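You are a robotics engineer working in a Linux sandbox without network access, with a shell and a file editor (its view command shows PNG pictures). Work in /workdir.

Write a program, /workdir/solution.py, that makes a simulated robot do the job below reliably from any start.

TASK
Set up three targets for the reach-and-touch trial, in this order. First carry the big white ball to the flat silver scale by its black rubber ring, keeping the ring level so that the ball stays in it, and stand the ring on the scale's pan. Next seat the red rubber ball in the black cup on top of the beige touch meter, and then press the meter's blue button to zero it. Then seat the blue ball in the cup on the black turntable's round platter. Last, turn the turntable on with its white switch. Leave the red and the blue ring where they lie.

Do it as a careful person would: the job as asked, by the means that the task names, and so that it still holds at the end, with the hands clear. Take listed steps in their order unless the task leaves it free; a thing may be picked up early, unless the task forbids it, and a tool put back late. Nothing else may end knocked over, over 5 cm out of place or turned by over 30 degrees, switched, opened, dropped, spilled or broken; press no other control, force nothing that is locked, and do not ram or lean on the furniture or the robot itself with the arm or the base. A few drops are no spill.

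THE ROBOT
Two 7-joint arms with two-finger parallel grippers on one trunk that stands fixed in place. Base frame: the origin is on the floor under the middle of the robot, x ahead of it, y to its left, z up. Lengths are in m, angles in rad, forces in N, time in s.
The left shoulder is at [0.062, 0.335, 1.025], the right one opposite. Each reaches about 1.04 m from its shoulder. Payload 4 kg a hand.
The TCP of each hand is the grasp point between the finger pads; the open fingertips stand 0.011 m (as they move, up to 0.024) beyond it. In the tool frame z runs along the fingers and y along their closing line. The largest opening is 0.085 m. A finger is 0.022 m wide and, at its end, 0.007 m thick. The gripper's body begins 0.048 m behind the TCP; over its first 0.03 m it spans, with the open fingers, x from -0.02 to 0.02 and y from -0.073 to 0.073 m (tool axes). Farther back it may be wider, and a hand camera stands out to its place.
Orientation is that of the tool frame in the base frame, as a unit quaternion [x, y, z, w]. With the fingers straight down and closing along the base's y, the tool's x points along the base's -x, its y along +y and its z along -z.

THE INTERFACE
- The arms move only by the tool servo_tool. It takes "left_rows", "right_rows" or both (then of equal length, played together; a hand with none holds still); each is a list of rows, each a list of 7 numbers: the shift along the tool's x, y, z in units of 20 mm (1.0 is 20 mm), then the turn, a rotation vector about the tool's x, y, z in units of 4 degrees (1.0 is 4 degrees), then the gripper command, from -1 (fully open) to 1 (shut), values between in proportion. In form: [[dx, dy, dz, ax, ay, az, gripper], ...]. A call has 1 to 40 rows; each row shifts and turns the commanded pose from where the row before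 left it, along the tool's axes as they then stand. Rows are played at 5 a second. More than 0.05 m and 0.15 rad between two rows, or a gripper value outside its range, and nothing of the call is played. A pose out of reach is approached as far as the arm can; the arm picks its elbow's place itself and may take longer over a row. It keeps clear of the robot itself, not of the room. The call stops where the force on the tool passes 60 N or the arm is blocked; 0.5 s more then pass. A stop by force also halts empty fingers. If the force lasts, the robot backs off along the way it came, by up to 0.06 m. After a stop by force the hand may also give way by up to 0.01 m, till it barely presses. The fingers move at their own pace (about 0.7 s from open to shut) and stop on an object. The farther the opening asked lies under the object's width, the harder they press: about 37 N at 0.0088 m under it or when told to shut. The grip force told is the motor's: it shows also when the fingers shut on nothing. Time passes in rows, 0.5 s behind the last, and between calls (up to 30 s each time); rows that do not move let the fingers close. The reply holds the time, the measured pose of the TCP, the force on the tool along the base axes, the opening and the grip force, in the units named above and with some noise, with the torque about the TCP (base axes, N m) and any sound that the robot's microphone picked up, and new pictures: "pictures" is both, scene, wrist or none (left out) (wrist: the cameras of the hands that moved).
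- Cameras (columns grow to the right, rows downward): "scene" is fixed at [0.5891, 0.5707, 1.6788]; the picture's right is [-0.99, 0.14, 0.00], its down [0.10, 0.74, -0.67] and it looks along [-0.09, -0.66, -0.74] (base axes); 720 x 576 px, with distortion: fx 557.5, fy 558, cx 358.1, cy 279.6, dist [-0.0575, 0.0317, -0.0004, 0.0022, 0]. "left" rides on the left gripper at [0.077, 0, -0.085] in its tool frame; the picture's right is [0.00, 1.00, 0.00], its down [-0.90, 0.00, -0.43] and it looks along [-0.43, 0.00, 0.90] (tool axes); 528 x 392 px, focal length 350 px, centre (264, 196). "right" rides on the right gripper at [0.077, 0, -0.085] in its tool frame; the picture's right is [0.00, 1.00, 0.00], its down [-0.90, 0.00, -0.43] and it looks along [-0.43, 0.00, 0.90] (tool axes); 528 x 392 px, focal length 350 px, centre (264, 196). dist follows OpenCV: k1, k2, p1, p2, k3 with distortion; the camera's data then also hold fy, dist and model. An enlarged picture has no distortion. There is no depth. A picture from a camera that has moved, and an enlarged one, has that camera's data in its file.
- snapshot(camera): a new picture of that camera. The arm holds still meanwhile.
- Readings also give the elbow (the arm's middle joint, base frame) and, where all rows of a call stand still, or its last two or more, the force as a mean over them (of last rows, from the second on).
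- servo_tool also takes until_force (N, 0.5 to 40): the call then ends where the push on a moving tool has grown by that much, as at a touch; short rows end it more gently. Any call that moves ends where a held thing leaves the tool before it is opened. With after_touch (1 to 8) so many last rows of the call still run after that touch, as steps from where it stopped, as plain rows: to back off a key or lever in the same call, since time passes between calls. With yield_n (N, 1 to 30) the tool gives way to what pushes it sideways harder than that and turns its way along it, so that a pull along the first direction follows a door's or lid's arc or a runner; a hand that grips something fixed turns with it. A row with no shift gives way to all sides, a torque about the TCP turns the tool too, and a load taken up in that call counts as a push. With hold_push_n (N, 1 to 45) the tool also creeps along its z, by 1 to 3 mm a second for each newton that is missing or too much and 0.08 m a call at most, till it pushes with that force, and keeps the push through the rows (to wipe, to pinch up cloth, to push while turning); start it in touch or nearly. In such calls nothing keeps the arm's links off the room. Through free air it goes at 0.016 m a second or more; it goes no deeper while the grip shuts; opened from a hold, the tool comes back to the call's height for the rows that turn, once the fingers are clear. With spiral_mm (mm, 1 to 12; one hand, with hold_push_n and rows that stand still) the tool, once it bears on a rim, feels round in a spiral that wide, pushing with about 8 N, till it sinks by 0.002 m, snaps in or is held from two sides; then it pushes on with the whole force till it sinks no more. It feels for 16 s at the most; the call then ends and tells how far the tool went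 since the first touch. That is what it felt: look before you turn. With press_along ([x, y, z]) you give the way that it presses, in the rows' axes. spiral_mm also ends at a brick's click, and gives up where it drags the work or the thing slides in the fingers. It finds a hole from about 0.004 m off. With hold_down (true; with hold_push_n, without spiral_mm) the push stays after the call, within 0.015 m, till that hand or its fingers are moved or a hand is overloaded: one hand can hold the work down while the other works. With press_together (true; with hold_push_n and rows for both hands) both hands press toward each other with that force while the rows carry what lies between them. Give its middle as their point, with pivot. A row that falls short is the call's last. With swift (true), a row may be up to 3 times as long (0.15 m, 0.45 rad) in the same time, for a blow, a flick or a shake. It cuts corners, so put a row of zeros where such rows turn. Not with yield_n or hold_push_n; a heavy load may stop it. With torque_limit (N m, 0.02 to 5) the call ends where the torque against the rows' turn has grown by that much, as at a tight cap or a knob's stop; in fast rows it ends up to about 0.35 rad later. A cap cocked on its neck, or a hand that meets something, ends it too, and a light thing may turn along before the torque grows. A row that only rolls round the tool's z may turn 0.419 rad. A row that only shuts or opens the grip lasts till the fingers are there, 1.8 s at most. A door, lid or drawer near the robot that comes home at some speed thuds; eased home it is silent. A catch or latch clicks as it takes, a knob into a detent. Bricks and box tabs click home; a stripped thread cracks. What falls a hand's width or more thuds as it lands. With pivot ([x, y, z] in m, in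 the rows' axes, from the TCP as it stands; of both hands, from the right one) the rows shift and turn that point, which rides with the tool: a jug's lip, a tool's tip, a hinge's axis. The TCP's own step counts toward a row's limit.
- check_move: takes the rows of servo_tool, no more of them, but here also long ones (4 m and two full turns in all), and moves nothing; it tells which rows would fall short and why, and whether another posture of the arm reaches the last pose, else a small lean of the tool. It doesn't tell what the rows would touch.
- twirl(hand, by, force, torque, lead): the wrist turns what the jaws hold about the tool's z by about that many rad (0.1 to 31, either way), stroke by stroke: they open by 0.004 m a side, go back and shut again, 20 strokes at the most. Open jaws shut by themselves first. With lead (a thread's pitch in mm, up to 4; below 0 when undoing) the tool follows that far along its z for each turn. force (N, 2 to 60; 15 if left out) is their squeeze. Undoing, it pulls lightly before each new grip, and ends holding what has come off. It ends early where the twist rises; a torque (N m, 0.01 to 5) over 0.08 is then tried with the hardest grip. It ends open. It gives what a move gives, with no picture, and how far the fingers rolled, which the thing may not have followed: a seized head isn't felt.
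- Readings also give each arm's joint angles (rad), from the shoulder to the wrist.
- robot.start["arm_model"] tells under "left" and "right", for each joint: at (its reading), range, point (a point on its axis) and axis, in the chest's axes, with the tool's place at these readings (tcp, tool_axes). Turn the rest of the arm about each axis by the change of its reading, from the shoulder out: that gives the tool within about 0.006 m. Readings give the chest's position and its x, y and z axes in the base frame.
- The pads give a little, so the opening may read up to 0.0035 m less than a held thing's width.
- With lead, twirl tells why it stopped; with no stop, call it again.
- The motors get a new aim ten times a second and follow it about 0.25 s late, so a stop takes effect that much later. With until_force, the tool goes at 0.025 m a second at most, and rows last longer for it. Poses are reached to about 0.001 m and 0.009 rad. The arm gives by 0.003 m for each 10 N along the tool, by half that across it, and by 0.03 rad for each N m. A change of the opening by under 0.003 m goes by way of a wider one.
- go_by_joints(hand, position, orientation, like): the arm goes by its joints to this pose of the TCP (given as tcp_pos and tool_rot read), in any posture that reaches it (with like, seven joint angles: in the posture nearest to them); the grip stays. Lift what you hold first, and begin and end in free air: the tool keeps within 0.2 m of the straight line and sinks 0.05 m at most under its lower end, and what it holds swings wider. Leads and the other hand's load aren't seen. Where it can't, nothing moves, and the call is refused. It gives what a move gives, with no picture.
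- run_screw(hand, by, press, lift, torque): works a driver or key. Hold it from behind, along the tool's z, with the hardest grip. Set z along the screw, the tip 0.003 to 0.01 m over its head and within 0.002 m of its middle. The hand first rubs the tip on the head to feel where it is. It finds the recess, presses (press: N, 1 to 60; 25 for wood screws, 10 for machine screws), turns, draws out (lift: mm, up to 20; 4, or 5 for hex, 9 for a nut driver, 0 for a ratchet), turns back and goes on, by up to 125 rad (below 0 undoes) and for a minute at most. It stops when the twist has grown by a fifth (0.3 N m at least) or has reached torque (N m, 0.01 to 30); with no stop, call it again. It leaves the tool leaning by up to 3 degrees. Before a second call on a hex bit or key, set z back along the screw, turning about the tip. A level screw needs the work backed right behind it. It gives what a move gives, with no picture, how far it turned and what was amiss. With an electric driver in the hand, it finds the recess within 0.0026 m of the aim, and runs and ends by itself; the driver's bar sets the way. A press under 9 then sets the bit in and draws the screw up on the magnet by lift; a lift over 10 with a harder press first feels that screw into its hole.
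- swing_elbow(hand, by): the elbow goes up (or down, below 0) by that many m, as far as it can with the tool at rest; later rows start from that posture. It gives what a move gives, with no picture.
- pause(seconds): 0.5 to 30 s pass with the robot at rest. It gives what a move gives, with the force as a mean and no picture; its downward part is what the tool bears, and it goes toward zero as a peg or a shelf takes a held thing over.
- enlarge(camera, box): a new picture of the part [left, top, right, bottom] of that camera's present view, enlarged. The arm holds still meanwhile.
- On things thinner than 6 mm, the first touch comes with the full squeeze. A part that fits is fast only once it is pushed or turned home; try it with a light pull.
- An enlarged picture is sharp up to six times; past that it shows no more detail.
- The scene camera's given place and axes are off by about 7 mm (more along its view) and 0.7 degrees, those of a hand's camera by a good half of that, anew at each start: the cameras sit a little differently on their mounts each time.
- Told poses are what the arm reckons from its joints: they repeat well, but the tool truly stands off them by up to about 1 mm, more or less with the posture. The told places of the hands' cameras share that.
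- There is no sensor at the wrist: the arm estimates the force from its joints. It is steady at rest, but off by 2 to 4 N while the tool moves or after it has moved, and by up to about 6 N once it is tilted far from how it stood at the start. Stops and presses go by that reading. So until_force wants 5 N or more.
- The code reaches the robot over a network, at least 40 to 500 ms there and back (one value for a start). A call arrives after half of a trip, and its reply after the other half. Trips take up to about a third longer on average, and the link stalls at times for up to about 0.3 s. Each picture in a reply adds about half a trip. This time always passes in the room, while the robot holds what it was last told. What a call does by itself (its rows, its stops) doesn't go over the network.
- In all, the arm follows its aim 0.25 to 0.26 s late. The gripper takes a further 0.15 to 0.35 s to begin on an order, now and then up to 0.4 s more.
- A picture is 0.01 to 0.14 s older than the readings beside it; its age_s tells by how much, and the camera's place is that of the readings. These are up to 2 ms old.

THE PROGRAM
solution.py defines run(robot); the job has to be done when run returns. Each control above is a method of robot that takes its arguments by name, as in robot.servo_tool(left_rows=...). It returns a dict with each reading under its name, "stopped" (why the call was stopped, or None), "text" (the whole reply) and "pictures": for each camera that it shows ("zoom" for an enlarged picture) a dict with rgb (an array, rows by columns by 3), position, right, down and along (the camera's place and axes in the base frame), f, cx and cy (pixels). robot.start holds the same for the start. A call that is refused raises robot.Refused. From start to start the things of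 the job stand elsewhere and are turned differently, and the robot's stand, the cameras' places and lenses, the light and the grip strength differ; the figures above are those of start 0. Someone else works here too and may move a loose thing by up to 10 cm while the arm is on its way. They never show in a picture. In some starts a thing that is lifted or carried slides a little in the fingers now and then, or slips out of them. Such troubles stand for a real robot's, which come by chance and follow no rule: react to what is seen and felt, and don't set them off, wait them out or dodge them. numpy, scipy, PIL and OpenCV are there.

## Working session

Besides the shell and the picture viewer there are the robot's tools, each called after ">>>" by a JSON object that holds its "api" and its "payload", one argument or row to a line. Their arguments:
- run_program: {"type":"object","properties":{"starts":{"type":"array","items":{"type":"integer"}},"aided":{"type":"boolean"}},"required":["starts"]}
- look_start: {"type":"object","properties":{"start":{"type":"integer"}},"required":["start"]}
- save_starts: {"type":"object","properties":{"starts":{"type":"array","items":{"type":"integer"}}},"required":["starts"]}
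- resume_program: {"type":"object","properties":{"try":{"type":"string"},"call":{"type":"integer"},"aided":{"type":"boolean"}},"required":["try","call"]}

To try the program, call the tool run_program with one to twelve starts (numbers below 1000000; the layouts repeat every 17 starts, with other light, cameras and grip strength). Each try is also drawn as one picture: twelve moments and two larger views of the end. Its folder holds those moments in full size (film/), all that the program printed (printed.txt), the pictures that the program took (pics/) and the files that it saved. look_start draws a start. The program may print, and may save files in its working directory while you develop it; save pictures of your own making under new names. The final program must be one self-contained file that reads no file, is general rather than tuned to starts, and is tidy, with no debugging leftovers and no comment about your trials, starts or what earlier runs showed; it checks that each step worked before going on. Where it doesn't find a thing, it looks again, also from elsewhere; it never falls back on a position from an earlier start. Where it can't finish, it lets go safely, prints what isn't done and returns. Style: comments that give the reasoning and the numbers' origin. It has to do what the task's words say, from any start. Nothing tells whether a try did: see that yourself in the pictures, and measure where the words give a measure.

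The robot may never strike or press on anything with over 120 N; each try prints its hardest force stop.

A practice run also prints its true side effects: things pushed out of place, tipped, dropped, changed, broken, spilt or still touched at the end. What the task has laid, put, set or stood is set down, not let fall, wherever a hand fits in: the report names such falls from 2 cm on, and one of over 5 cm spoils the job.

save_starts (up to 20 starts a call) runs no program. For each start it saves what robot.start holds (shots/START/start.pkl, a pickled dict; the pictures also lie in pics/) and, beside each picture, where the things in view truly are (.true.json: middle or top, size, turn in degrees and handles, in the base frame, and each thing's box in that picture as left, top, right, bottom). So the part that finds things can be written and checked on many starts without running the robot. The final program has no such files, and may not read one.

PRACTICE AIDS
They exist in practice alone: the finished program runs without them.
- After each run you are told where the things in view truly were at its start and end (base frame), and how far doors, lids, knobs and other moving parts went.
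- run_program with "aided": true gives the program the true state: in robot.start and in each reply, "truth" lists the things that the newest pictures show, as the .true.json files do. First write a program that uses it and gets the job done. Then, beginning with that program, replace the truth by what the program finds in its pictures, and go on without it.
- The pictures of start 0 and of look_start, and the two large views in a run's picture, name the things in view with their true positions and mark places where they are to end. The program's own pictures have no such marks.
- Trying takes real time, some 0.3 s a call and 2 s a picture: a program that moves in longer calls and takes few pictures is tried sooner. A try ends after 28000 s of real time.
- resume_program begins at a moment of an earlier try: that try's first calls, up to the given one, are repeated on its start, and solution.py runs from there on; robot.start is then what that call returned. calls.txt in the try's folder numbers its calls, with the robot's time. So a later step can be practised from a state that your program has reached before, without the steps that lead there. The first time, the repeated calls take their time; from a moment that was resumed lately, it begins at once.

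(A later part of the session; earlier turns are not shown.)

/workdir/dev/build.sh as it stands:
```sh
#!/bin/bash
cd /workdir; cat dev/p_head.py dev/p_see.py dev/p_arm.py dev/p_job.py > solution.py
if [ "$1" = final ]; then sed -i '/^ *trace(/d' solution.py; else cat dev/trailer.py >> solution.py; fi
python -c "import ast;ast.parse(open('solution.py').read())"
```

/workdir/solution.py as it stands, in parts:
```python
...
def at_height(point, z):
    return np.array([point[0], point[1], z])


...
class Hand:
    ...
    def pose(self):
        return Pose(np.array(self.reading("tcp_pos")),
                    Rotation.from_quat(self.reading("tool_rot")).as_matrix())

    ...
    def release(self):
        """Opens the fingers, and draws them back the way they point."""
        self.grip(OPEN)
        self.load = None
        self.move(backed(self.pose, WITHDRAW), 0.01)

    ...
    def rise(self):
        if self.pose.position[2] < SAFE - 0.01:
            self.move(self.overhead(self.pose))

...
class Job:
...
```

View /workdir/runs/014_start101/film.png

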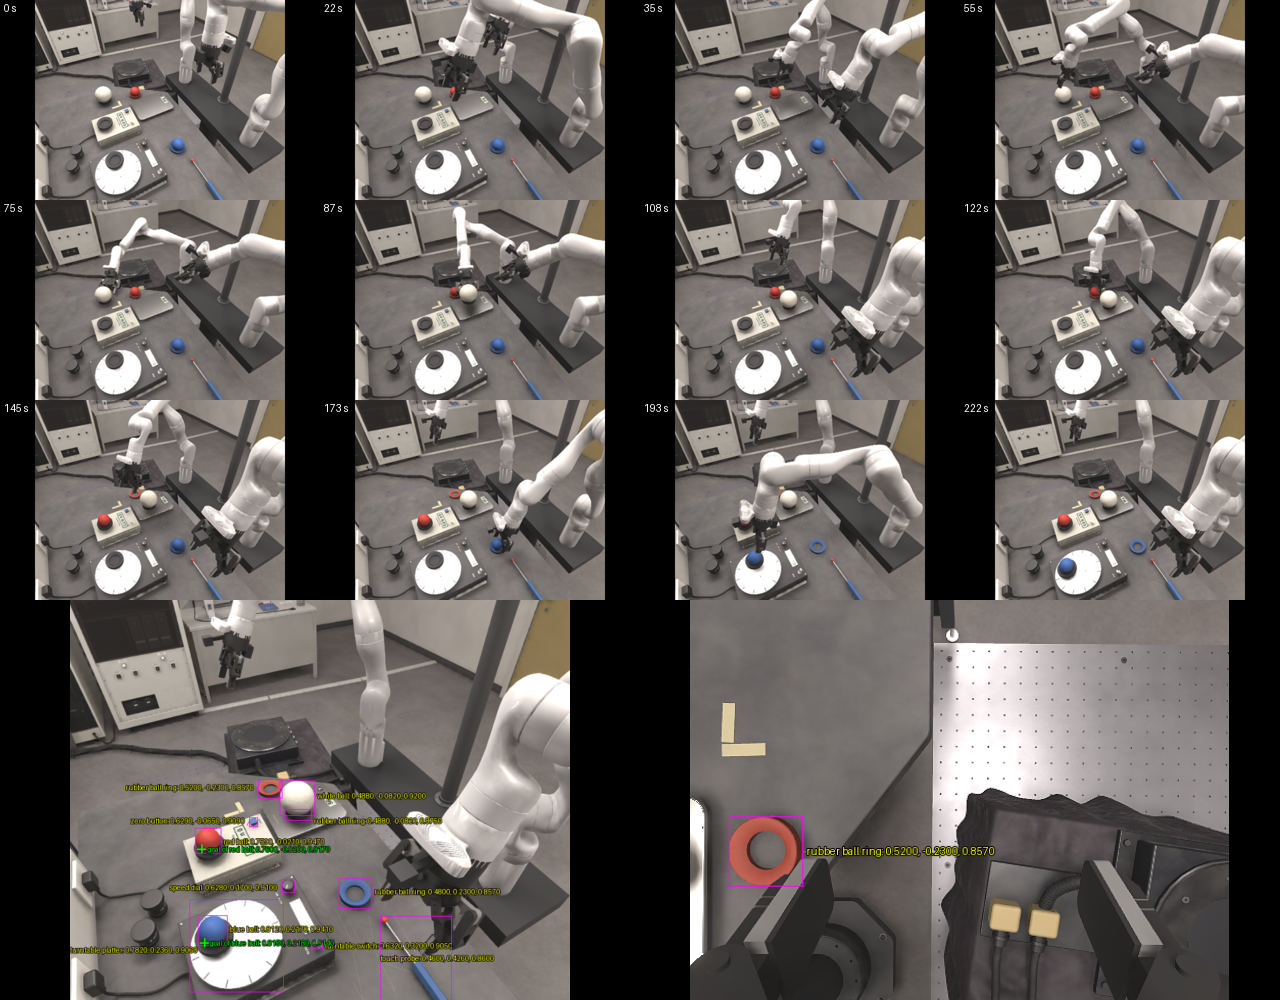

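```bash
cd /workdir && ls runs | tail -30; grep -n -B6 -A22 '^RING' runs/010_start101/log.txt | sed 's/ q\[.*//' | cut -c1-190 | head -60; echo ======; grep -n -B6 -A22 '^RING' runs/014_start101/log.txt | sed 's/ q\[.*//' | cut -c1-190 | head -60
```

```text
005_start11
006_start0
007_start13
007_start15
007_start2
007_start23
007_start27
007_start4
007_start5
007_start9
008_start4
009_start4
010_start101
010_start102
010_start103
010_start104
010_start105
010_start106
010_start107
010_start108
010_start109
010_start110
010_start111
010_start112
011_start101
012_start101
013_start101
014_start101
014_start105
014_start110
33-  22 snapshot right
34-CAL [ 0.7097 -0.2699  0.9018] [ 0.001   0.0001 -0.0021  0.0011 -0.001   0.0004]
35-  23 servo r t57.8 p[0.6982, -0.2872, 0.867] w0.0853 g0.1 F[1.3, 0.3, -0.2]
36-  24 servo r t58.6 p[0.6986, -0.2864, 0.8671] w0.0853 g0.0 F[0.2, 0.7, 0.3]
37-  25 servo r t60.5 p[0.6991, -0.2861, 0.8673] w0.0745 g10.6 F[0.2, -0.1, 2.6]
38-      truth white ball [ 0.71  -0.27   0.902] -> [ 0.713 -0.267  0.905]
39:RING 0.006 [0.0008 0.0001 0.0004] 0.0745 10.6
40-  26 servo r t61.8 p[0.6983, -0.2854, 0.8873] w0.0745 g10.6 F[0.8, 1.3, -0.5]
41-      truth white ball [ 0.713 -0.267  0.905] -> [ 0.712 -0.266  0.924]
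42-ROOM 0.004166666666666667 [ 0.4793 -0.101   0.8847] 70.0 0.4883883701392537
43-CARRY z 0.9297070107468124
44-  27 servo r t67.7 p[0.6981, -0.2859, 0.9286] w0.0704 g0.1 F[0.9, 0.7, -1.3]
45-     > stopped in row 4 (right hand): the held thing left the tool; the commanded pose is now the measured one
46-      truth white ball [ 0.712 -0.266  0.924] -> [ 0.865 -0.163  0.9  ]
47-Trying to stand the white ball's ring on the scale: the right hand was stopped: stopped in row 4 (right hand): the held thing left the tool; the commanded pose is now the measured one
48-  28 servo l t68.4 p[0.3829, 0.0661, 1.1561] w0.0853 g0.1 F[-2.3, -0.5, -0.2]
49-  29 servo r t69.6 p[0.6981, -0.2858, 0.9285] w0.0853 g0.0 F[1.2, 0.4, -0.8]
50-  30 servo r t71.1 p[0.6747, -0.3195, 0.9494] w0.0853 g0.1 F[0.7, 1.0, 0.2]
51-  31 servo r t72.7 p[0.6747, -0.3196, 1.0902] w0.0853 g0.0 F[1.4, 1.1, -1.0]
52-  32 servo r t73.5 p[0.6747, -0.319, 1.0896] w0.0853 g0.1 F[1.1, 0.5, 0.8]
53-  33 go_by r t78.3 p[0.6765, -0.273, 1.09] w0.0853 g0.0 F[0.9, 1.1, -0.2]
54-  34 servo r t79.0 p[0.677, -0.2731, 1.072] w0.0853 g0.0 F[0.6, 0.3, 1.0]
55-  35 snapshot right
56-  36 servo r t80.1 p[0.6769, -0.2732, 1.0896] w0.0853 g0.1 F[0.9, -0.2, 0.7]
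57-  37 go_by r t82.5 p[0.6815, -0.2864, 1.0898] w0.0853 g0.1 F[0.8, 0.8, 0.6]
58-  38 servo r t83.2 p[0.6805, -0.2872, 1.0722] w0.0853 g0.1 F[1.0, 0.2, 1.0]
59-  39 snapshot right
60-  40 go_by l t88.4 p[0.6471, 0.1499, 1.2201] w0.0853 g0.1 F[-0.7, 0.6, -0.6]
61-  41 snapshot left
======
46-  33 servo r t78.0 p[0.6758, -0.3179, 0.8685] w0.0853 g0.0 F[1.1, 0.9, -0.1]
47-  34 snapshot right
48-CAL [ 0.7096 -0.2701  0.9019] [ 0.0008  0.0002 -0.0026  0.0012  0.0001  0.    ] 0.4
49-  35 servo r t79.8 p[0.6985, -0.2865, 0.8674] w0.0853 g0.1 F[1.3, 0.5, 0.2]
50-  36 servo r t81.0 p[0.6986, -0.2866, 0.8674] w0.0748 g10.0 F[1.4, -1.0, -0.2]
51-      truth white ball [ 0.71  -0.27   0.902] -> [ 0.712 -0.267  0.905]
52:RING 0.006 [ 0.0004 -0.0003  0.0002] 0.0748 10.0
53-CARRY z 0.9297070107468124
54-  37 servo r t83.0 p[0.6987, -0.2865, 0.9302] w0.0748 g10.7 F[1.6, 0.0, -0.1]
55-      truth white ball [ 0.712 -0.267  0.905] -> [ 0.713 -0.267  0.968]
56-  38 servo r t86.6 p[0.4793, -0.1014, 0.9296] w0.0748 g10.8 F[1.4, 0.1, -1.5]
57-      truth white ball [ 0.713 -0.267  0.968] -> [ 0.487 -0.079  0.967]
58-  39 snapshot left
59-SCALE 0.69 [ 0.4667 -0.0821  0.868 ] 0
60-  40 servo r t88.4 p[0.4791, -0.1008, 0.9044] w0.0748 g11.2 F[1.0, 0.7, -0.4]
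61-      truth white ball [ 0.487 -0.079  0.967] -> [ 0.488 -0.078  0.942]
62-  41 snapshot left
63-SCALE 0.75 [ 0.4686 -0.0842  0.868 ] -2
64-  42 servo r t89.8 p[0.4798, -0.101, 0.8981] w0.0748 g11.0 F[1.6, 0.9, -0.2]
65-      truth white ball [ 0.488 -0.078  0.941] -> [ 0.488 -0.078  0.935]
66-  43 servo r t93.6 p[0.4804, -0.1011, 0.8856] w0.0748 g10.7 F[1.3, 0.6, 1.6]
67-     > stopped in row 16 (right hand): the force on the tool changed by as much as was asked; the commanded pose now lies on the row's line, as far along as the tool g
68-      truth white ball [ 0.488 -0.078  0.935] -> [ 0.489 -0.079  0.923]
69-DOWN True [ 0.0005 -0.0003  0.0009]
70-  44 servo r t94.7 p[0.4804, -0.101, 0.8856] w0.0853 g0.1 F[1.3, 0.2, 1.3]
71-      truth white ball [ 0.489 -0.079  0.923] -> [ 0.488 -0.082  0.92 ]
72-  45 servo r t96.3 p[0.4665, -0.1395, 0.9049] w0.0853 g0.1 F[1.0, 0.2, 0.1]
73-  46 servo r t98.4 p[0.4669, -0.1394, 1.0914] w0.0853 g0.0 F[1.3, 0.4, 0.2]
74-  47 snapshot left
```

```bash
cd /workdir && for d in runs/011_* runs/012_* runs/013_*; do echo == $d; sed 's/ q\[.*//' $d/log.txt | cut -c1-170 | head -40; done; grep -h '^RING' runs/010_*/log.txt
```

```text
== runs/011_start101
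['stopped', 'text', 'time', 'left_tcp_pos', 'left_tool_rot', 'left_contact_force', 'left_moment', 'left_width', 'left_grasp_force', 'left_joint angles', 'left_elbow', 'ri
  1 snapshot right
  2 enlarge scene
  3 pause r t66.6 p[0.6982, -0.2854, 0.8868] w0.0745 g10.2 F[0.8, -0.1, -0.4]
  4 servo r t68.4 p[0.6982, -0.2858, 0.8966] w0.0704 g0.0 F[1.6, 0.5, -0.1]
     > stopped in row 1 (right hand): the held thing left the tool; the commanded pose is now the measured one
      truth white ball [ 0.712 -0.266  0.924] -> [ 0.86  -0.146  0.9  ]
  5 snapshot right
  6 enlarge scene
== runs/012_start101
  1 go_by l t62.5 p[0.5824, -0.0884, 1.1345] w0.0853 g0.0 F[-1.7, -0.9, 0.5]
  2 snapshot right
   T {'name': 'rubber ball ring', 'centre': [0.71, -0.27, 0.857], 'size': [0.079, 0.079, 0.014], 'yaw': -90.0, 'tilt': 0, 'foot_top_z': [0.85, 0.864]}
   T {'name': 'white ball', 'centre': [0.71, -0.27, 0.902], 'size': [0.1, 0.1, 0.1], 'yaw': -90.0, 'tilt': 0, 'foot_top_z': [0.852, 0.952]}
  3 enlarge left
   T {'name': 'rubber ball ring', 'centre': [0.71, -0.27, 0.857], 'size': [0.079, 0.079, 0.014], 'yaw': -90.0, 'tilt': 0, 'foot_top_z': [0.85, 0.864]}
   T {'name': 'white ball', 'centre': [0.71, -0.27, 0.902], 'size': [0.1, 0.1, 0.1], 'yaw': -90.0, 'tilt': 0, 'foot_top_z': [0.852, 0.952]}
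  4 servo r t64.0 p[0.699, -0.2858, 0.8669] w0.0748 g11.2 F[-0.2, 0.0, -0.1]
      truth white ball [ 0.71  -0.27   0.902] -> [ 0.713 -0.267  0.905]
  5 snapshot right
   T {'name': 'rubber ball ring', 'centre': [0.711, -0.269, 0.857], 'size': [0.079, 0.079, 0.014], 'yaw': -90.0, 'tilt': 0, 'foot_top_z': [0.85, 0.864]}
   T {'name': 'white ball', 'centre': [0.713, -0.267, 0.905], 'size': [0.1, 0.1, 0.1], 'yaw': -90.0, 'tilt': 2, 'foot_top_z': [0.852, 0.957]}
  6 enlarge left
   T {'name': 'rubber ball ring', 'centre': [0.711, -0.269, 0.857], 'size': [0.079, 0.079, 0.014], 'yaw': -90.0, 'tilt': 0, 'foot_top_z': [0.85, 0.864]}
   T {'name': 'white ball', 'centre': [0.713, -0.267, 0.905], 'size': [0.1, 0.1, 0.1], 'yaw': -90.0, 'tilt': 2, 'foot_top_z': [0.852, 0.957]}
  7 servo r t65.4 p[0.6991, -0.2858, 0.8669] w0.0748 g26.7 F[0.9, -0.4, -0.5]
  8 snapshot right
   T {'name': 'rubber ball ring', 'centre': [0.711, -0.269, 0.857], 'size': [0.079, 0.079, 0.014], 'yaw': -90.0, 'tilt': 0, 'foot_top_z': [0.85, 0.864]}
   T {'name': 'white ball', 'centre': [0.713, -0.267, 0.905], 'size': [0.1, 0.1, 0.1], 'yaw': -90.0, 'tilt': 2, 'foot_top_z': [0.853, 0.956]}
  9 enlarge left
   T {'name': 'rubber ball ring', 'centre': [0.711, -0.269, 0.857], 'size': [0.079, 0.079, 0.014], 'yaw': -90.0, 'tilt': 0, 'foot_top_z': [0.85, 0.864]}
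   T {'name': 'white ball', 'centre': [0.713, -0.267, 0.905], 'size': [0.1, 0.1, 0.1], 'yaw': -90.0, 'tilt': 2, 'foot_top_z': [0.853, 0.956]}
  10 servo r t66.5 p[0.6984, -0.2858, 0.887] w0.0748 g26.7 F[0.6, 0.2, -1.5]
      truth white ball [ 0.713 -0.267  0.905] -> [ 0.712 -0.267  0.925]
  11 snapshot right
   T {'name': 'rubber ball ring', 'centre': [0.71, -0.269, 0.877], 'size': [0.079, 0.079, 0.014], 'yaw': -90.0, 'tilt': 0, 'foot_top_z': [0.87, 0.884]}
   T {'name': 'white ball', 'centre': [0.712, -0.267, 0.925], 'size': [0.1, 0.1, 0.1], 'yaw': -90.0, 'tilt': 2, 'foot_top_z': [0.873, 0.976]}
  12 enlarge left
   T {'name': 'rubber ball ring', 'centre': [0.71, -0.269, 0.877], 'size': [0.079, 0.079, 0.014], 'yaw': -90.0, 'tilt': 0, 'foot_top_z': [0.87, 0.884]}
   T {'name': 'white ball', 'centre': [0.712, -0.267, 0.925], 'size': [0.1, 0.1, 0.1], 'yaw': -90.0, 'tilt': 2, 'foot_top_z': [0.873, 0.976]}
  13 servo r t68.6 p[0.698, -0.2854, 0.9069] w0.0 g21.1 F[0.9, -0.1, -0.7]
     > stopped in row 2 (right hand): the held thing left the tool; the commanded pose is now the measured one
      truth white ball [ 0.712 -0.267  0.925] -> [ 0.902 -0.151  0.9  ]
  14 snapshot right
   T {'name': 'rubber ball ring', 'centre': [0.703, -0.28, 0.857], 'size': [0.079, 0.079, 0.014], 'yaw': -90.0, 'tilt': 0, 'foot_top_z': [0.85, 0.864]}
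   T {'name': 'white ball', 'centre': [0.902, -0.151, 0.9], 'size': [0.1, 0.1, 0.1], 'yaw': 152.0, 'tilt': 62, 'foot_top_z': [0.815, 0.985]}
  15 enlarge left
   T {'name': 'rubber ball ring', 'centre': [0.703, -0.28, 0.857], 'size': [0.079, 0.079, 0.014], 'yaw': -90.0, 'tilt': 0, 'foot_top_z': [0.85, 0.864]}
   T {'name': 'white ball', 'centre': [0.902, -0.151, 0.9], 'size': [0.1, 0.1, 0.1], 'yaw': 152.0, 'tilt': 62, 'foot_top_z': [0.815, 0.985]}
== runs/013_start101
  1 go_by l t78.2 p[0.5503, 0.4502, 1.1501] w0.0853 g0.0 F[-1.3, -0.8, 0.6]
  2 go_by r t83.0 p[0.8043, -0.176, 1.0899] w0.0853 g0.1 F[0.6, -0.2, 1.4]
  3 servo r t83.9 p[0.8044, -0.1767, 1.0617] w0.0853 g0.0 F[0.2, 0.1, 0.4]
  4 snapshot right
  5 snapshot right
   T [0.865, -0.163, 0.9]
0.4444859099660388
  6 servo r t85.6 p[0.8361, -0.1677, 0.9533] w0.0853 g0.1 F[0.2, 1.1, 0.3]
  7 servo r t86.4 p[0.838, -0.1691, 0.9526] w0.0853 g0.1 F[0.2, 0.3, 0.3]
  8 snapshot right
   T [0.865, -0.163, 0.9]
  9 servo r t87.4 p[0.8459, -0.1666, 0.9384] w0.0853 g0.0 F[0.7, -0.5, -0.7]
  10 snapshot right
   T [0.865, -0.163, 0.9]
  11 servo r t91.0 p[0.8508, -0.1664, 0.9304] w0.0857 g0.3 F[0.4, -0.3, 1.7]
     > stopped in row 12 (right hand): the force on the tool changed by as much as was asked; the commanded pose now lies on the row's line, as far along as the tool g
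[-0.0014 -0.0004  0.0337]
  12 snapshot right
   T [0.867, -0.163, 0.9]
  13 servo r t92.2 p[0.8496, -0.1662, 0.9304] w0.0857 g24.8 F[1.0, -0.6, 3.3]
  14 snapshot right
   T [0.866, -0.163, 0.9]
  15 servo r t94.0 p[0.8498, -0.1659, 0.9379] w0.0857 g24.9 F[1.3, -1.0, 1.3]
      truth white ball [ 0.866 -0.163  0.9  ] -> [ 0.867 -0.163  0.907]
  16 snapshot right
   T [0.867, -0.163, 0.907]
  17 servo r t95.5 p[0.8501, -0.1659, 0.932] w0.0857 g25.1 F[0.6, 0.1, 1.1]
      truth white ball [ 0.867 -0.163  0.907] -> [ 0.867 -0.163  0.901]
  18 snapshot right
   T [0.867, -0.163, 0.901]
  19 servo r t96.9 p[0.85, -0.1658, 0.932] w0.0853 g0.1 F[0.8, -0.4, 1.4]
  20 servo r t97.6 p[0.8409, -0.1684, 0.9479] w0.0853 g0.1 F[0.9, -0.2, -0.6]
  21 snapshot right
   T [0.867, -0.163, 0.9]
  22 servo r t98.5 p[0.8394, -0.1696, 0.9547] w0.0853 g0.1 F[0.9, -0.9, 0.0]
  23 servo r t99.4 p[0.8394, -0.1679, 0.9529] w0.0853 g0.0 F[1.9, 0.0, 1.6]
  24 snapshot right
   T [0.867, -0.163, 0.9]
  25 servo r t100.4 p[0.8472, -0.1667, 0.9376] w0.0853 g0.1 F[1.0, 0.8, 1.1]
  26 snapshot right
RING 0.006 [0.0008 0.0001 0.0004] 0.0745 10.6
RING 0.006 [-0.0003  0.0001  0.0001] 0.076 11.7
RING 0.006 [-0.0008 -0.0006  0.0003] 0.0744 20.5
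RING 0.006 [-0.0002 -0.0008  0.0008] 0.0736 10.4
RING 0.006 [ 0.0004 -0.0001  0.0004] 0.0752 11.0
RING 0.006 [-0.0003 -0.0001  0.0002] 0.0747 10.9
RING 0.006 [-0.0003  0.0003  0.    ] 0.0757 14.1
RING 0.006 [0.0002 0.0002 0.    ] 0.0753 19.4
RING 0.006 [-0.0008 -0.      0.0002] 0.0745 18.5
RING 0.006 [-0.0002 -0.0008 -0.0001] 0.0745 14.5
RING 0.006 [ 0.0005 -0.0003  0.0001] 0.0749 13.6
```

```bash
cd /workdir && cat dev/mkexp.sh && cat > dev/x2.py <<'EOF'

_find = Job.find_things
def _pre(self):
    # takes up the state after the real slip of try 010_start101
    self.ring = self.right.pose.position
    self.right.release(); self.right.rise()
    _find(self)
    self.known['white'] = at_height(self.ring, 0.902)
Job.find_things = _pre
EOF
dev/mkexp.sh dev/x2.py && tail -60 solution.py | head -30
```

```text
#!/bin/bash
# builds solution.py from the parts with an experiment's run(); $1 = experiment file
cd /workdir; cat dev/p_head.py dev/p_see.py dev/p_arm.py dev/p_job.py $1 dev/trailer.py > solution.py
python -c "import ast;ast.parse(open('solution.py').read())"
        # Each try of a step begins with empty hands and a fresh look.
        for _ in range(TRIES):
            try:
                step()
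                print(f"Done: {name}")
                break
            except (Trouble, robot.Refused) as trouble:
                print(f"Trying to {name}: {trouble}")
                job.let_go()
        else:
            print("Not done: " + "; ".join(name for name, _ in steps[number:]))
            return

_find = Job.find_things
def _pre(self):
    # takes up the state after the real slip of try 010_start101
    self.ring = self.right.pose.position
    self.right.release(); self.right.rise()
    _find(self)
    self.known['white'] = at_height(self.ring, 0.902)
Job.find_things = _pre


# ---- development only
trace = print
def run(robot, _run=run):
    import sys, json, builtins, traceback
    np.set_printoptions(precision=4, suppress=True, linewidth=200)
    log = open('log.txt', 'w', buffering=1); out = sys.stdout
    class Tee:
```

>>> {"api": "resume_program", "payload": {
  "try": "010_start101",
  "call": 27,
  "aided": true
}}

```text
start 101: the program ran to its end; ended at 423 s after 208 calls; force stops 0; side effects: none; picture: runs/015_start101/film.png
truly, at the start (base frame, m): rubber ball ring middle [0.71, -0.27, 0.857], turned -90.0 degrees; bench scale pan top [0.488, -0.083, 0.868], turned -90.0 degrees; red ball middle [0.52, -0.23, 0.88], turned -90.0 degrees; touch meter seat top [0.76, -0.02, 0.917], turned -90.0 degrees; zero button middle [0.629, -0.065, 0.909], slid to -0.0 (shut 0.0, open 0.004); blue ball middle [0.48, 0.23, 0.878], turned -90.0 degrees; turntable cup top [0.775, 0.195, 0.914], turned -90.0 degrees; turntable switch middle [0.622, 0.32, 0.905], turned to -25.0 degrees (shut -25.0, open 25.0); rubber ball ring middle [0.48, 0.23, 0.857], turned -90.0 degrees; speed dial middle [0.628, 0.17, 0.91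], turned to -50.0 degrees (shut -50.0, open 50.0); touch meter switch middle [0.633, 0.028, 0.91], turned to 25.0 degrees (shut -25.0, open 25.0); bench scale middle [0.47, -0.083, 0.859], turned -90.0 degrees
truly, at the end (base frame, m): rubber ball ring middle [0.487, -0.08, 0.875], turned -75.0 degrees; red ball middle [0.759, -0.022, 0.947], turned -93.0 degrees; touch meter seat top [0.76, -0.02, 0.917], turned -90.0 degrees; zero button middle [0.629, -0.065, 0.909], slid to -0.0 (shut 0.0, open 0.004); blue ball middle [0.777, 0.195, 0.941], turned -84.0 degrees; turntable cup top [0.778, 0.195, 0.914], turned -86.0 degrees; turntable switch middle [0.632, 0.32, 0.905], turned to 25.0 degrees (shut -25.0, open 25.0); touch probe middle [0.46, 0.426, 0.86], turned -90.0 degrees; roll timer switch middle [0.723, 0.505, 0.9], turned to -25.0 degrees (shut -25.0, open 25.0); reset button middle [0.73, 0.435, 0.899], slid to -0.0 (shut 0.0, open 0.004); rubber ball ring middle [0.52, -0.23, 0.857], turned -90.0 degrees; rubber ball ring middle [0.48, 0.23, 0.857], turned -90.0 degrees; speed dial middle [0.628, 0.17, 0.91], turned to -50.0 degrees (shut -50.0, open 50.0); turntable platter middle [0.775, 0.232, 0.906], turned to 723.6 degrees (shut 0.0, open 360.0); white ball middle [0.487, -0.08, 0.92], turned -40.0 degrees
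truly, parts that move: zero button slides from 0 (shut) to 4 (open) mm: -0 at the start, -0 to 4 on the way, -0 at the end; turntable switch turns from -25 (shut) to 25 (open) degrees: -25 at the start, -25 to 25 on the way, 25 at the end; speed dial turns from -50 (shut) to 50 (open) degrees: -50 at the start, -50 to -50 on the way, -50 at the end; touch meter switch turns from -25 (shut) to 25 (open) degrees: 25 at the start, 25 to 25 on the way, 25 at the end; touch meter cup slides from -1 (shut) to 6 (open) mm: 0 at the start, 0 to 2 on the way, 0.8 at the end; bench scale tare button slides from 0 (shut) to 2 (open) mm: -0 at the start, -0 to -0 on the way, -0 at the end; turntable platter turns from 0 (shut) to 360 (open) degrees: 0 at the start, 0 to 723.6 on the way, 723.6 at the end; reset button slides from 0 (shut) to 4 (open) mm: -0 at the start, -0 to -0 on the way, -0 at the end
Trying to stand the white ball's ring on the scale: the right hand was stopped: stopped in row 1 (right hand): the held thing left the tool; the commanded pose is now the measured one
```

```bash
cd /workdir && sed 's/ q\[.*//' runs/015_start101/log.txt | cut -c1-170 | sed -n 1,200p
```

```text
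  1 servo r t68.8 p[0.6982, -0.2857, 0.9287] w0.0853 g0.0 F[1.1, 0.5, -1.1]
  2 servo r t70.4 p[0.6738, -0.3188, 0.9494] w0.0853 g0.0 F[1.3, -0.3, -0.4]
  3 servo r t72.0 p[0.6748, -0.3188, 1.0897] w0.0853 g0.1 F[1.4, -0.3, -0.7]
  4 go_by l t76.9 p[0.6468, 0.1502, 1.22] w0.0853 g0.1 F[-1.9, 1.0, 1.0]
  5 snapshot left
  6 go_by r t82.9 p[0.6273, -0.2001, 1.2203] w0.0853 g0.1 F[0.7, -0.5, 1.3]
  7 snapshot right
SCALE 0.65 [ 0.4765 -0.0858  0.868 ] 0
  8 go_by r t87.6 p[0.3769, -0.0501, 1.2206] w0.0853 g0.0 F[0.7, 0.9, 0.1]
  9 snapshot right
SCALE 0.89 [ 0.4683 -0.0836  0.868 ] 0
  10 go_by r t93.7 p[0.4877, -0.2368, 1.0901] w0.0853 g0.0 F[0.0, 0.8, 0.7]
  11 servo r t94.6 p[0.4878, -0.2359, 1.0499] w0.0853 g0.0 F[0.9, -0.2, 1.6]
  12 snapshot right
  13 servo r t97.1 p[0.4932, -0.2102, 0.9899] w0.0853 g0.1 F[0.3, -0.6, 0.7]
  14 snapshot right
CAL [ 0.5198 -0.2301  0.88  ] [ 0.0006 -0.0003  0.      0.0003  0.0004 -0.    ] 0.0
  15 go_by l t100.9 p[0.4503, 0.2364, 1.09] w0.0853 g0.1 F[-1.0, 0.0, 1.2]
  16 servo l t101.9 p[0.4497, 0.2355, 1.0482] w0.0853 g0.0 F[-1.3, 0.4, 0.4]
  17 snapshot left
  18 servo l t104.5 p[0.4529, 0.2097, 0.9894] w0.0853 g0.1 F[-0.6, 1.3, 1.4]
  19 snapshot left
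CAL [0.4789 0.2301 0.878 ] [-0.001   0.0004  0.     -0.0001 -0.0008  0.    ] 0.1
Done: find the things
  20 servo l t106.0 p[0.4526, 0.2099, 1.0892] w0.0853 g0.0 F[-0.7, 0.8, 0.2]
  21 go_by l t111.5 p[0.5497, 0.4496, 1.1498] w0.0853 g0.2 F[-1.6, 1.0, -0.9]
  22 servo r t112.9 p[0.4928, -0.2103, 1.0901] w0.0853 g0.0 F[-0.4, -0.8, 0.5]
  23 go_by r t116.9 p[0.6654, -0.2891, 1.0894] w0.0853 g0.0 F[-0.1, -0.3, 0.2]
  24 servo r t117.9 p[0.6647, -0.2869, 1.0553] w0.0853 g0.0 F[1.2, -0.5, 1.8]
  25 snapshot right
EMPTY RING [ 0.7046 -0.2775  0.864 ]
  26 servo r t119.1 p[0.6647, -0.2871, 1.0896] w0.0853 g0.0 F[1.4, -0.4, 0.2]
  27 go_by r t119.9 p[0.6652, -0.2885, 1.0896] w0.0853 g0.0 F[1.3, -1.6, 1.0]
  28 servo r t120.7 p[0.6651, -0.2884, 1.0725] w0.0853 g0.1 F[-0.1, 1.0, 2.1]
  29 snapshot right
  30 servo r t121.8 p[0.665, -0.2885, 1.0898] w0.0853 g0.1 F[-0.1, -0.3, 0.8]
  31 go_by r t124.2 p[0.6693, -0.3022, 1.09] w0.0853 g0.1 F[0.0, 1.0, 1.6]
  32 servo r t125.0 p[0.6696, -0.3017, 1.0722] w0.0853 g0.1 F[0.0, -0.4, 1.8]
  33 snapshot right
  34 servo r t126.1 p[0.6695, -0.3027, 1.0899] w0.0853 g0.1 F[0.9, 0.4, 0.5]
  35 go_by r t129.2 p[0.6268, -0.2004, 1.2201] w0.0853 g0.1 F[-0.6, -1.0, -1.3]
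  36 snapshot right
  37 go_by r t131.7 p[0.8021, -0.1776, 1.0898] w0.0853 g0.1 F[0.4, -0.6, 0.7]
  38 servo r t132.7 p[0.8022, -0.1772, 1.0621] w0.0853 g0.0 F[0.8, 0.6, -0.2]
  39 snapshot right
ROOM 0.1 [ 0.8483 -0.166   0.9298] 12.111471932622582 1
  40 servo r t135.8 p[0.8015, -0.1777, 1.0897] w0.0853 g0.0 F[0.0, -0.5, 0.5]
  41 go_by r t137.7 p[0.8166, -0.1726, 1.0896] w0.0853 g0.1 F[0.4, -0.4, 1.4]
  42 snapshot right
  43 servo r t139.3 p[0.8159, -0.1728, 0.9921] w0.0853 g0.1 F[0.5, -0.8, 0.7]
  44 snapshot right
  45 servo r t142.9 p[0.8484, -0.1655, 0.9312] w0.0853 g0.1 F[0.5, -0.3, 0.7]
  46 servo r t144.6 p[0.8481, -0.1652, 0.9324] w0.084 g16.3 F[1.1, 0.0, 0.6]
PICK white [ 0.8646 -0.1622  0.9   ] [-0.0006  0.0006  0.0365] 0.084 16.3
CARRY z 0.9638508072561341
  47 servo r t146.0 p[0.8478, -0.1653, 0.9634] w0.084 g16.4 F[0.3, -0.1, 0.3]
      truth white ball [ 0.865 -0.162  0.9  ] -> [ 0.865 -0.162  0.931]
  48 servo r t148.5 p[0.6942, -0.278, 0.9641] w0.084 g16.4 F[0.9, -0.7, 1.1]
      truth white ball [ 0.865 -0.162  0.931] -> [ 0.706 -0.278  0.929]
  49 servo r t150.1 p[0.6942, -0.2781, 0.9384] w0.084 g16.1 F[0.2, -0.5, 0.6]
      truth white ball [ 0.706 -0.278  0.929] -> [ 0.705 -0.278  0.903]
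  50 servo r t151.4 p[0.6942, -0.2781, 0.9384] w0.0853 g0.0 F[0.1, -0.8, 0.5]
  51 servo r t152.9 p[0.6799, -0.2798, 0.9808] w0.0853 g0.0 F[0.7, -1.1, 0.7]
  52 snapshot right
  53 servo r t154.7 p[0.6797, -0.2787, 1.0903] w0.0853 g0.1 F[0.4, 0.1, -0.8]
  54 go_by r t156.1 p[0.6713, -0.2799, 1.0901] w0.0853 g0.0 F[0.5, -0.4, 1.7]
  55 servo r t156.9 p[0.6723, -0.28, 1.0696] w0.0853 g0.1 F[0.3, -1.4, 0.6]
  56 snapshot right
  57 servo r t159.6 p[0.6806, -0.2532, 1.0109] w0.0853 g0.0 F[0.3, -2.3, 0.1]
  58 snapshot right
CAL [ 0.7045 -0.2773  0.9019] [ 0.0006 -0.0003 -0.0023  0.0003  0.0004  0.    ] 0.1
  59 go_by l t164.6 p[0.3807, 0.0673, 1.156] w0.0853 g0.0 F[-1.3, 1.2, 0.4]
  60 snapshot left
SCALE 0.8 [ 0.4683 -0.0816  0.868 ] 0
ROOM 0.004166666666666667 [ 0.4795 -0.1003  0.8847] 70.0 0.5086821122088832
ROOM 0.0 [ 0.6931 -0.2936  0.8667] 54.99999999999999 1
  61 servo r t170.9 p[0.6801, -0.2533, 1.0895] w0.0853 g0.0 F[0.8, -1.2, -0.3]
  62 go_by r t179.0 p[0.6621, -0.3376, 1.0898] w0.0853 g0.0 F[1.9, 0.6, -0.6]
  63 snapshot right
CAL [ 0.7042 -0.2773  0.902 ] [ 0.0008 -0.0001 -0.0023 -0.0001  0.0002 -0.0007] 0.2
  64 servo r t181.3 p[0.6618, -0.3367, 0.9372] w0.0853 g0.1 F[1.9, -0.8, -0.4]
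  65 snapshot right
CAL [ 0.7041 -0.2771  0.902 ] [ 0.0009  0.0003 -0.0024  0.001  -0.0004 -0.0005] 0.3
  66 servo r t184.9 p[0.671, -0.3254, 0.8702] w0.0853 g0.2 F[0.8, -0.1, 1.3]
  67 servo r t187.7 p[0.6711, -0.3256, 0.8647] w0.0853 g0.0 F[0.7, -0.3, 0.6]
     > stopped in row 11 (right hand): the force on the tool changed by as much as was asked; the commanded pose now lies on the row's line, as far along as the tool g
LEVEL -7.010746812309912e-06
  68 servo r t188.4 p[0.6702, -0.3253, 0.8683] w0.0853 g0.2 F[0.6, 0.4, -0.4]
  69 snapshot right
CAL [ 0.7041 -0.2771  0.902 ] [ 0.001   0.0006 -0.0026  0.0018 -0.001  -0.0002] 0.5
  70 servo r t190.3 p[0.6926, -0.2933, 0.8662] w0.0853 g0.0 F[0.5, -0.4, -0.4]
  71 servo r t191.5 p[0.6926, -0.2938, 0.8667] w0.0745 g11.6 F[1.0, -0.5, 0.0]
      truth white ball [ 0.705 -0.277  0.902] -> [ 0.706 -0.274  0.904]
RING 0.006 [-0.0001 -0.0004  0.    ] 0.0745 11.6
CARRY z 0.9297070107468124
  72 servo r t193.5 p[0.693, -0.2936, 0.9293] w0.0704 g0.0 F[1.3, 0.1, 0.0]
      truth white ball [ 0.706 -0.274  0.904] -> [ 0.827 -0.158  0.9  ]
  73 servo r t194.2 p[0.6925, -0.2927, 0.9295] w0.0704 g0.1 F[1.2, 0.4, 1.1]
     > stopped in row 1 (right hand): the held thing left the tool; the commanded pose is now the measured one
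      truth white ball [ 0.827 -0.158  0.9  ] -> [ 0.838 -0.161  0.9  ]
Trying to stand the white ball's ring on the scale: the right hand was stopped: stopped in row 1 (right hand): the held thing left the tool; the commanded pose is now the
  74 servo r t195.8 p[0.6929, -0.2934, 0.9294] w0.0853 g0.0 F[2.0, 0.1, 0.1]
  75 servo r t197.4 p[0.6692, -0.3266, 0.949] w0.0853 g0.1 F[2.3, 0.5, 0.4]
  76 servo r t198.9 p[0.6699, -0.3268, 1.0907] w0.0853 g0.1 F[2.3, -1.5, 0.3]
  77 go_by l t203.7 p[0.5499, 0.4498, 1.1505] w0.0853 g0.1 F[-0.3, -0.6, 0.1]
  78 go_by r t208.6 p[0.6588, -0.295, 1.0903] w0.0853 g0.1 F[1.8, 0.4, 0.7]
  79 servo r t209.6 p[0.66, -0.2951, 1.0542] w0.0853 g0.0 F[-0.2, 0.2, 0.7]
  80 snapshot right
EMPTY RING [ 0.6958 -0.2897  0.864 ]
  81 servo r t210.8 p[0.6597, -0.2947, 1.0896] w0.0853 g0.0 F[0.3, 0.1, 0.4]
  82 go_by r t211.5 p[0.6595, -0.2948, 1.0898] w0.0853 g0.1 F[0.2, -0.2, 0.6]
  83 servo r t212.3 p[0.6598, -0.295, 1.0728] w0.0853 g0.1 F[0.6, -0.1, 1.1]
  84 snapshot right
  85 servo r t213.4 p[0.6595, -0.2952, 1.0898] w0.0853 g0.0 F[1.0, -0.4, 0.7]
  86 go_by r t215.8 p[0.6636, -0.3089, 1.09] w0.0853 g0.0 F[1.0, -0.5, 0.9]
  87 servo r t216.5 p[0.6638, -0.3078, 1.0724] w0.0853 g0.1 F[1.3, 0.2, 1.7]
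  88 snapshot right
  89 servo r t217.6 p[0.6635, -0.3078, 1.0904] w0.0853 g0.1 F[1.8, 0.0, 0.9]
  90 go_by r t220.7 p[0.6269, -0.1999, 1.2204] w0.0853 g0.1 F[0.9, -0.9, 0.3]
  91 snapshot right
  92 go_by r t223.1 p[0.8035, -0.1697, 1.0891] w0.0853 g0.2 F[0.3, 0.4, 1.5]
  93 servo r t224.0 p[0.8029, -0.1698, 1.0733] w0.0853 g0.1 F[0.9, -0.9, 1.0]
  94 snapshot right
ROOM 0.10416666666666667 [ 0.8216 -0.1688  0.9319] 27.644615920447727 1
  95 servo r t227.0 p[0.8029, -0.1696, 1.0891] w0.0853 g0.1 F[2.3, -0.4, 0.2]
  96 go_by r t228.6 p[0.7925, -0.1845, 1.0904] w0.0853 g0.0 F[1.2, 0.6, 0.2]
  97 snapshot right
  98 servo r t230.2 p[0.7927, -0.1838, 0.9933] w0.0853 g0.1 F[0.8, -0.1, 1.1]
  99 snapshot right
  100 servo r t233.9 p[0.8217, -0.1686, 0.932] w0.0853 g0.1 F[0.2, 0.1, 1.1]
  101 servo r t235.1 p[0.822, -0.1684, 0.932] w0.0843 g19.4 F[1.6, 0.5, 0.4]
PICK white [ 0.8365 -0.1608  0.9   ] [-0.0004 -0.0001  0.036 ] 0.0843 19.4
CARRY z 0.9633438785578338
  102 servo r t236.5 p[0.8216, -0.1685, 0.9632] w0.0843 g19.1 F[1.8, -0.1, 0.0]
      truth white ball [ 0.838 -0.161  0.9  ] -> [ 0.838 -0.161  0.931]
  103 servo r t239.2 p[0.6853, -0.2907, 0.9632] w0.0843 g17.0 F[1.4, 0.1, 0.3]
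      truth white ball [ 0.838 -0.161  0.931] -> [ 0.698 -0.29   0.929]
  104 servo r t240.7 p[0.6851, -0.2903, 0.9376] w0.0843 g17.0 F[1.7, -0.5, 1.4]
      truth white ball [ 0.698 -0.29   0.929] -> [ 0.697 -0.29   0.903]
  105 servo r t242.0 p[0.6851, -0.2903, 0.9377] w0.0853 g0.1 F[1.3, -0.5, 1.2]
  106 servo r t243.6 p[0.6714, -0.292, 0.9817] w0.0853 g0.0 F[0.9, -0.3, -0.2]
  107 snapshot right
  108 servo r t245.3 p[0.672, -0.2908, 1.0891] w0.0853 g0.0 F[1.1, 0.1, 0.3]
  109 go_by r t246.8 p[0.6626, -0.2915, 1.0896] w0.0853 g0.0 F[1.4, 0.0, 0.5]
  110 servo r t247.6 p[0.6633, -0.2911, 1.0706] w0.0853 g0.1 F[0.9, 0.3, 1.0]
  111 snapshot right
  112 servo r t250.1 p[0.6722, -0.2655, 1.012] w0.0853 g0.1 F[1.5, -1.2, 0.8]
  113 snapshot right
CAL [ 0.6962 -0.2895  0.9019] [ 0.0006 -0.0003 -0.0025  0.0003  0.0004  0.    ] 0.1
  114 go_by l t253.9 p[0.4539, 0.1, 1.1563] w0.0853 g0.0 F[-0.7, -0.8, 0.5]
  115 snapshot left
SCALE 0.86 [ 0.4683 -0.0816  0.868 ] 0
ROOM 0.004166666666666667 [ 0.4795 -0.1003  0.8847] 70.0 0.5086821122088832
ROOM 0.0 [ 0.6848 -0.3058  0.8667] 54.99999999999999 1
  116 servo r t259.6 p[0.6718, -0.2655, 1.0904] w0.0853 g0.1 F[1.3, -0.9, -1.4]
  117 go_by r t267.3 p[0.654, -0.3505, 1.0898] w0.0853 g0.1 F[0.8, 0.7, -0.2]
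  118 snapshot right
CAL [ 0.6958 -0.2895  0.902 ] [ 0.0008 -0.0001 -0.0024 -0.0001  0.0003 -0.0008] 0.3
  119 servo r t269.6 p[0.6531, -0.3494, 0.9364] w0.0853 g0.0 F[1.2, 0.7, -0.3]
  120 snapshot right
CAL [ 0.6957 -0.2895  0.902 ] [ 0.0009  0.0002 -0.0023  0.0005 -0.0005 -0.0004] 0.3
  121 servo r t273.2 p[0.6625, -0.3379, 0.87] w0.0853 g0.1 F[2.1, -0.4, 0.8]
  122 servo r t276.1 p[0.6625, -0.3381, 0.8648] w0.0853 g0.0 F[1.0, 0.2, -0.1]
     > stopped in row 12 (right hand): the force on the tool changed by as much as was asked; the commanded pose now lies on the row's line, as far along as the tool g
LEVEL 9.298925318767907e-05
  123 servo r t276.9 p[0.6618, -0.3381, 0.869] w0.0853 g0.0 F[1.7, -0.1, 0.2]
  124 snapshot right
CAL [ 0.6957 -0.2895  0.902 ] [ 0.0009  0.0003 -0.0027  0.001  -0.0004 -0.0005] 0.5
  125 servo r t278.8 p[0.6841, -0.3057, 0.867] w0.0853 g0.0 F[1.7, -0.5, -0.6]
  126 servo r t279.9 p[0.684, -0.3058, 0.8673] w0.0745 g10.7 F[1.2, -0.4, 0.4]
      truth white ball [ 0.696 -0.29   0.902] -> [ 0.698 -0.286  0.905]
RING 0.006 [-0.0003 -0.0001  0.0005] 0.0745 10.7
CARRY z 0.9297070107468124
  127 servo r t281.9 p[0.6844, -0.3061, 0.9293] w0.0745 g10.3 F[1.3, 0.0, -1.3]
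      truth white ball [ 0.698 -0.286  0.905] -> [ 0.698 -0.286  0.967]
  128 servo r t285.5 p[0.4795, -0.0994, 0.9304] w0.0745 g10.7 F[1.5, -0.7, -1.1]
      truth white ball [ 0.698 -0.286  0.967] -> [ 0.488 -0.077  0.968]
  129 snapshot left
SCALE 0.7 [ 0.4682 -0.0836  0.868 ] -2
  130 servo r t287.2 p[0.4793, -0.1001, 0.9037] w0.0745 g10.8 F[2.1, -0.1, -0.6]
      truth white ball [ 0.488 -0.077  0.968] -> [ 0.488 -0.077  0.941]
  131 snapshot left
SCALE 0.74 [ 0.4683 -0.0816  0.868 ] -2
  132 servo r t288.5 p[0.4796, -0.1, 0.8984] w0.0745 g10.4 F[2.4, -0.2, 0.1]
      truth white ball [ 0.488 -0.077  0.941] -> [ 0.488 -0.077  0.936]
  133 servo r t292.5 p[0.4795, -0.1007, 0.8853] w0.0745 g11.0 F[1.3, 0.8, 1.1]
     > stopped in row 17 (right hand): the force on the tool changed by as much as was asked; the commanded pose now lies on the row's line, as far along as the tool g
      truth white ball [ 0.488 -0.077  0.936] -> [ 0.488 -0.078  0.923]
DOWN True [-0.     -0.0004  0.0006]
  134 servo r t293.7 p[0.4795, -0.1007, 0.8853] w0.0853 g0.1 F[0.3, -0.6, 0.5]
      truth white ball [ 0.488 -0.078  0.923] -> [ 0.487 -0.08   0.92 ]
  135 servo r t295.2 p[0.4653, -0.1388, 0.9049] w0.0853 g0.1 F[2.2, -0.7, 0.0]
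  136 servo r t297.4 p[0.4652, -0.1393, 1.0903] w0.0853 g0.2 F[1.8, -0.6, -0.4]
  137 snapshot left
SCALE 0.81 [ 0.4703 -0.0796  0.868 ] 0
  138 snapshot left
ONPAN 0.875 [-0.0012 -0.001  -0.0032] [-0.0032 -0.003   0.0488]
Done: stand the white ball's ring on the scale
  139 go_by l t301.7 p[0.5501, 0.4499, 1.1504] w0.0853 g0.0 F[-1.0, -0.4, 0.6]
  140 go_by r t306.3 p[0.4876, -0.2373, 1.0904] w0.0853 g0.1 F[1.3, 1.1, 0.3]
```

View /workdir/runs/015_start101/film.png

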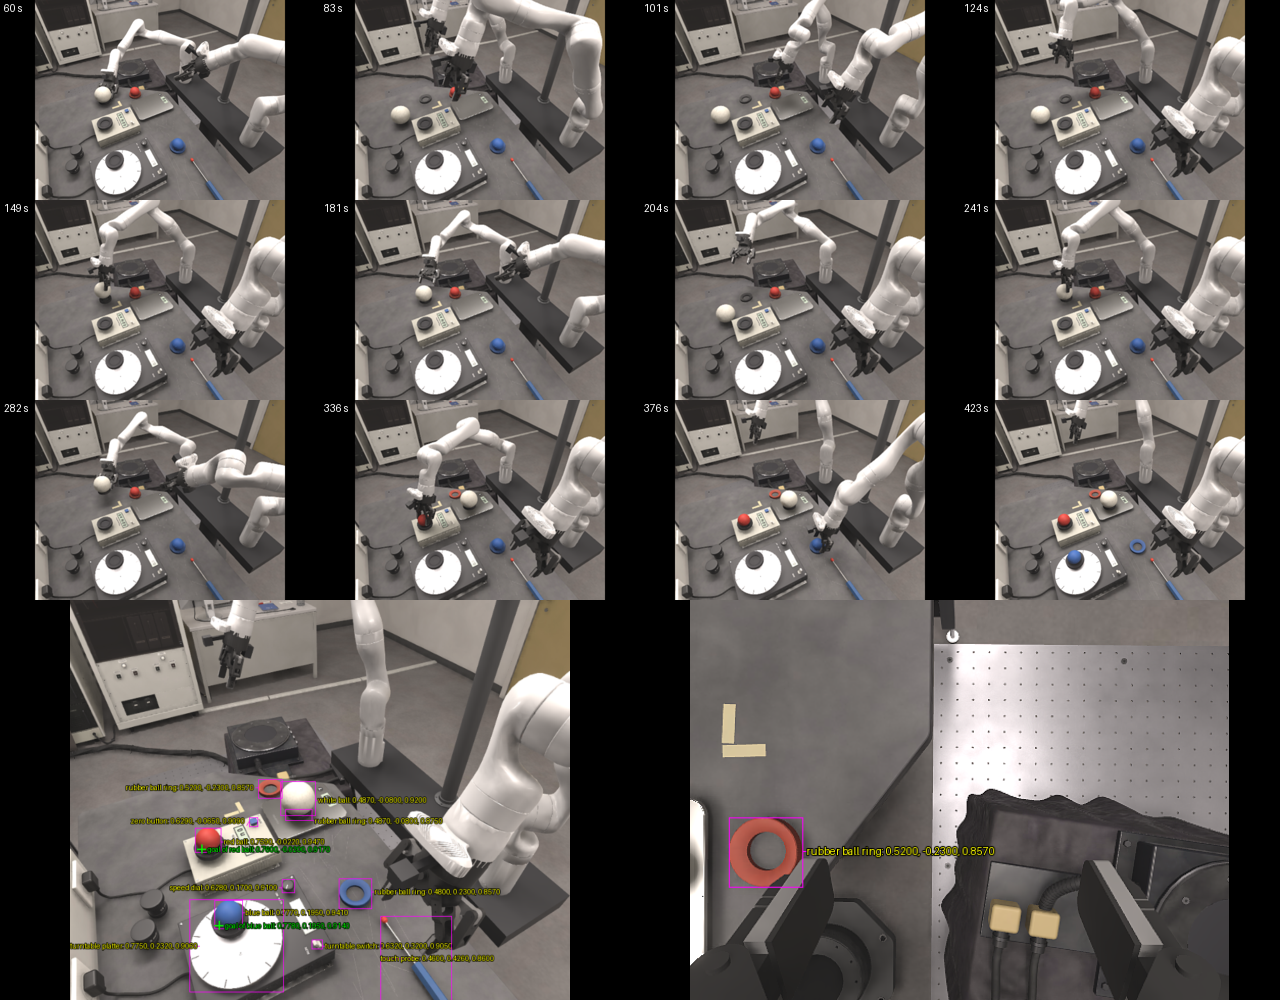

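```bash
cd /workdir && dev/build.sh
```

```text
(no output)
```

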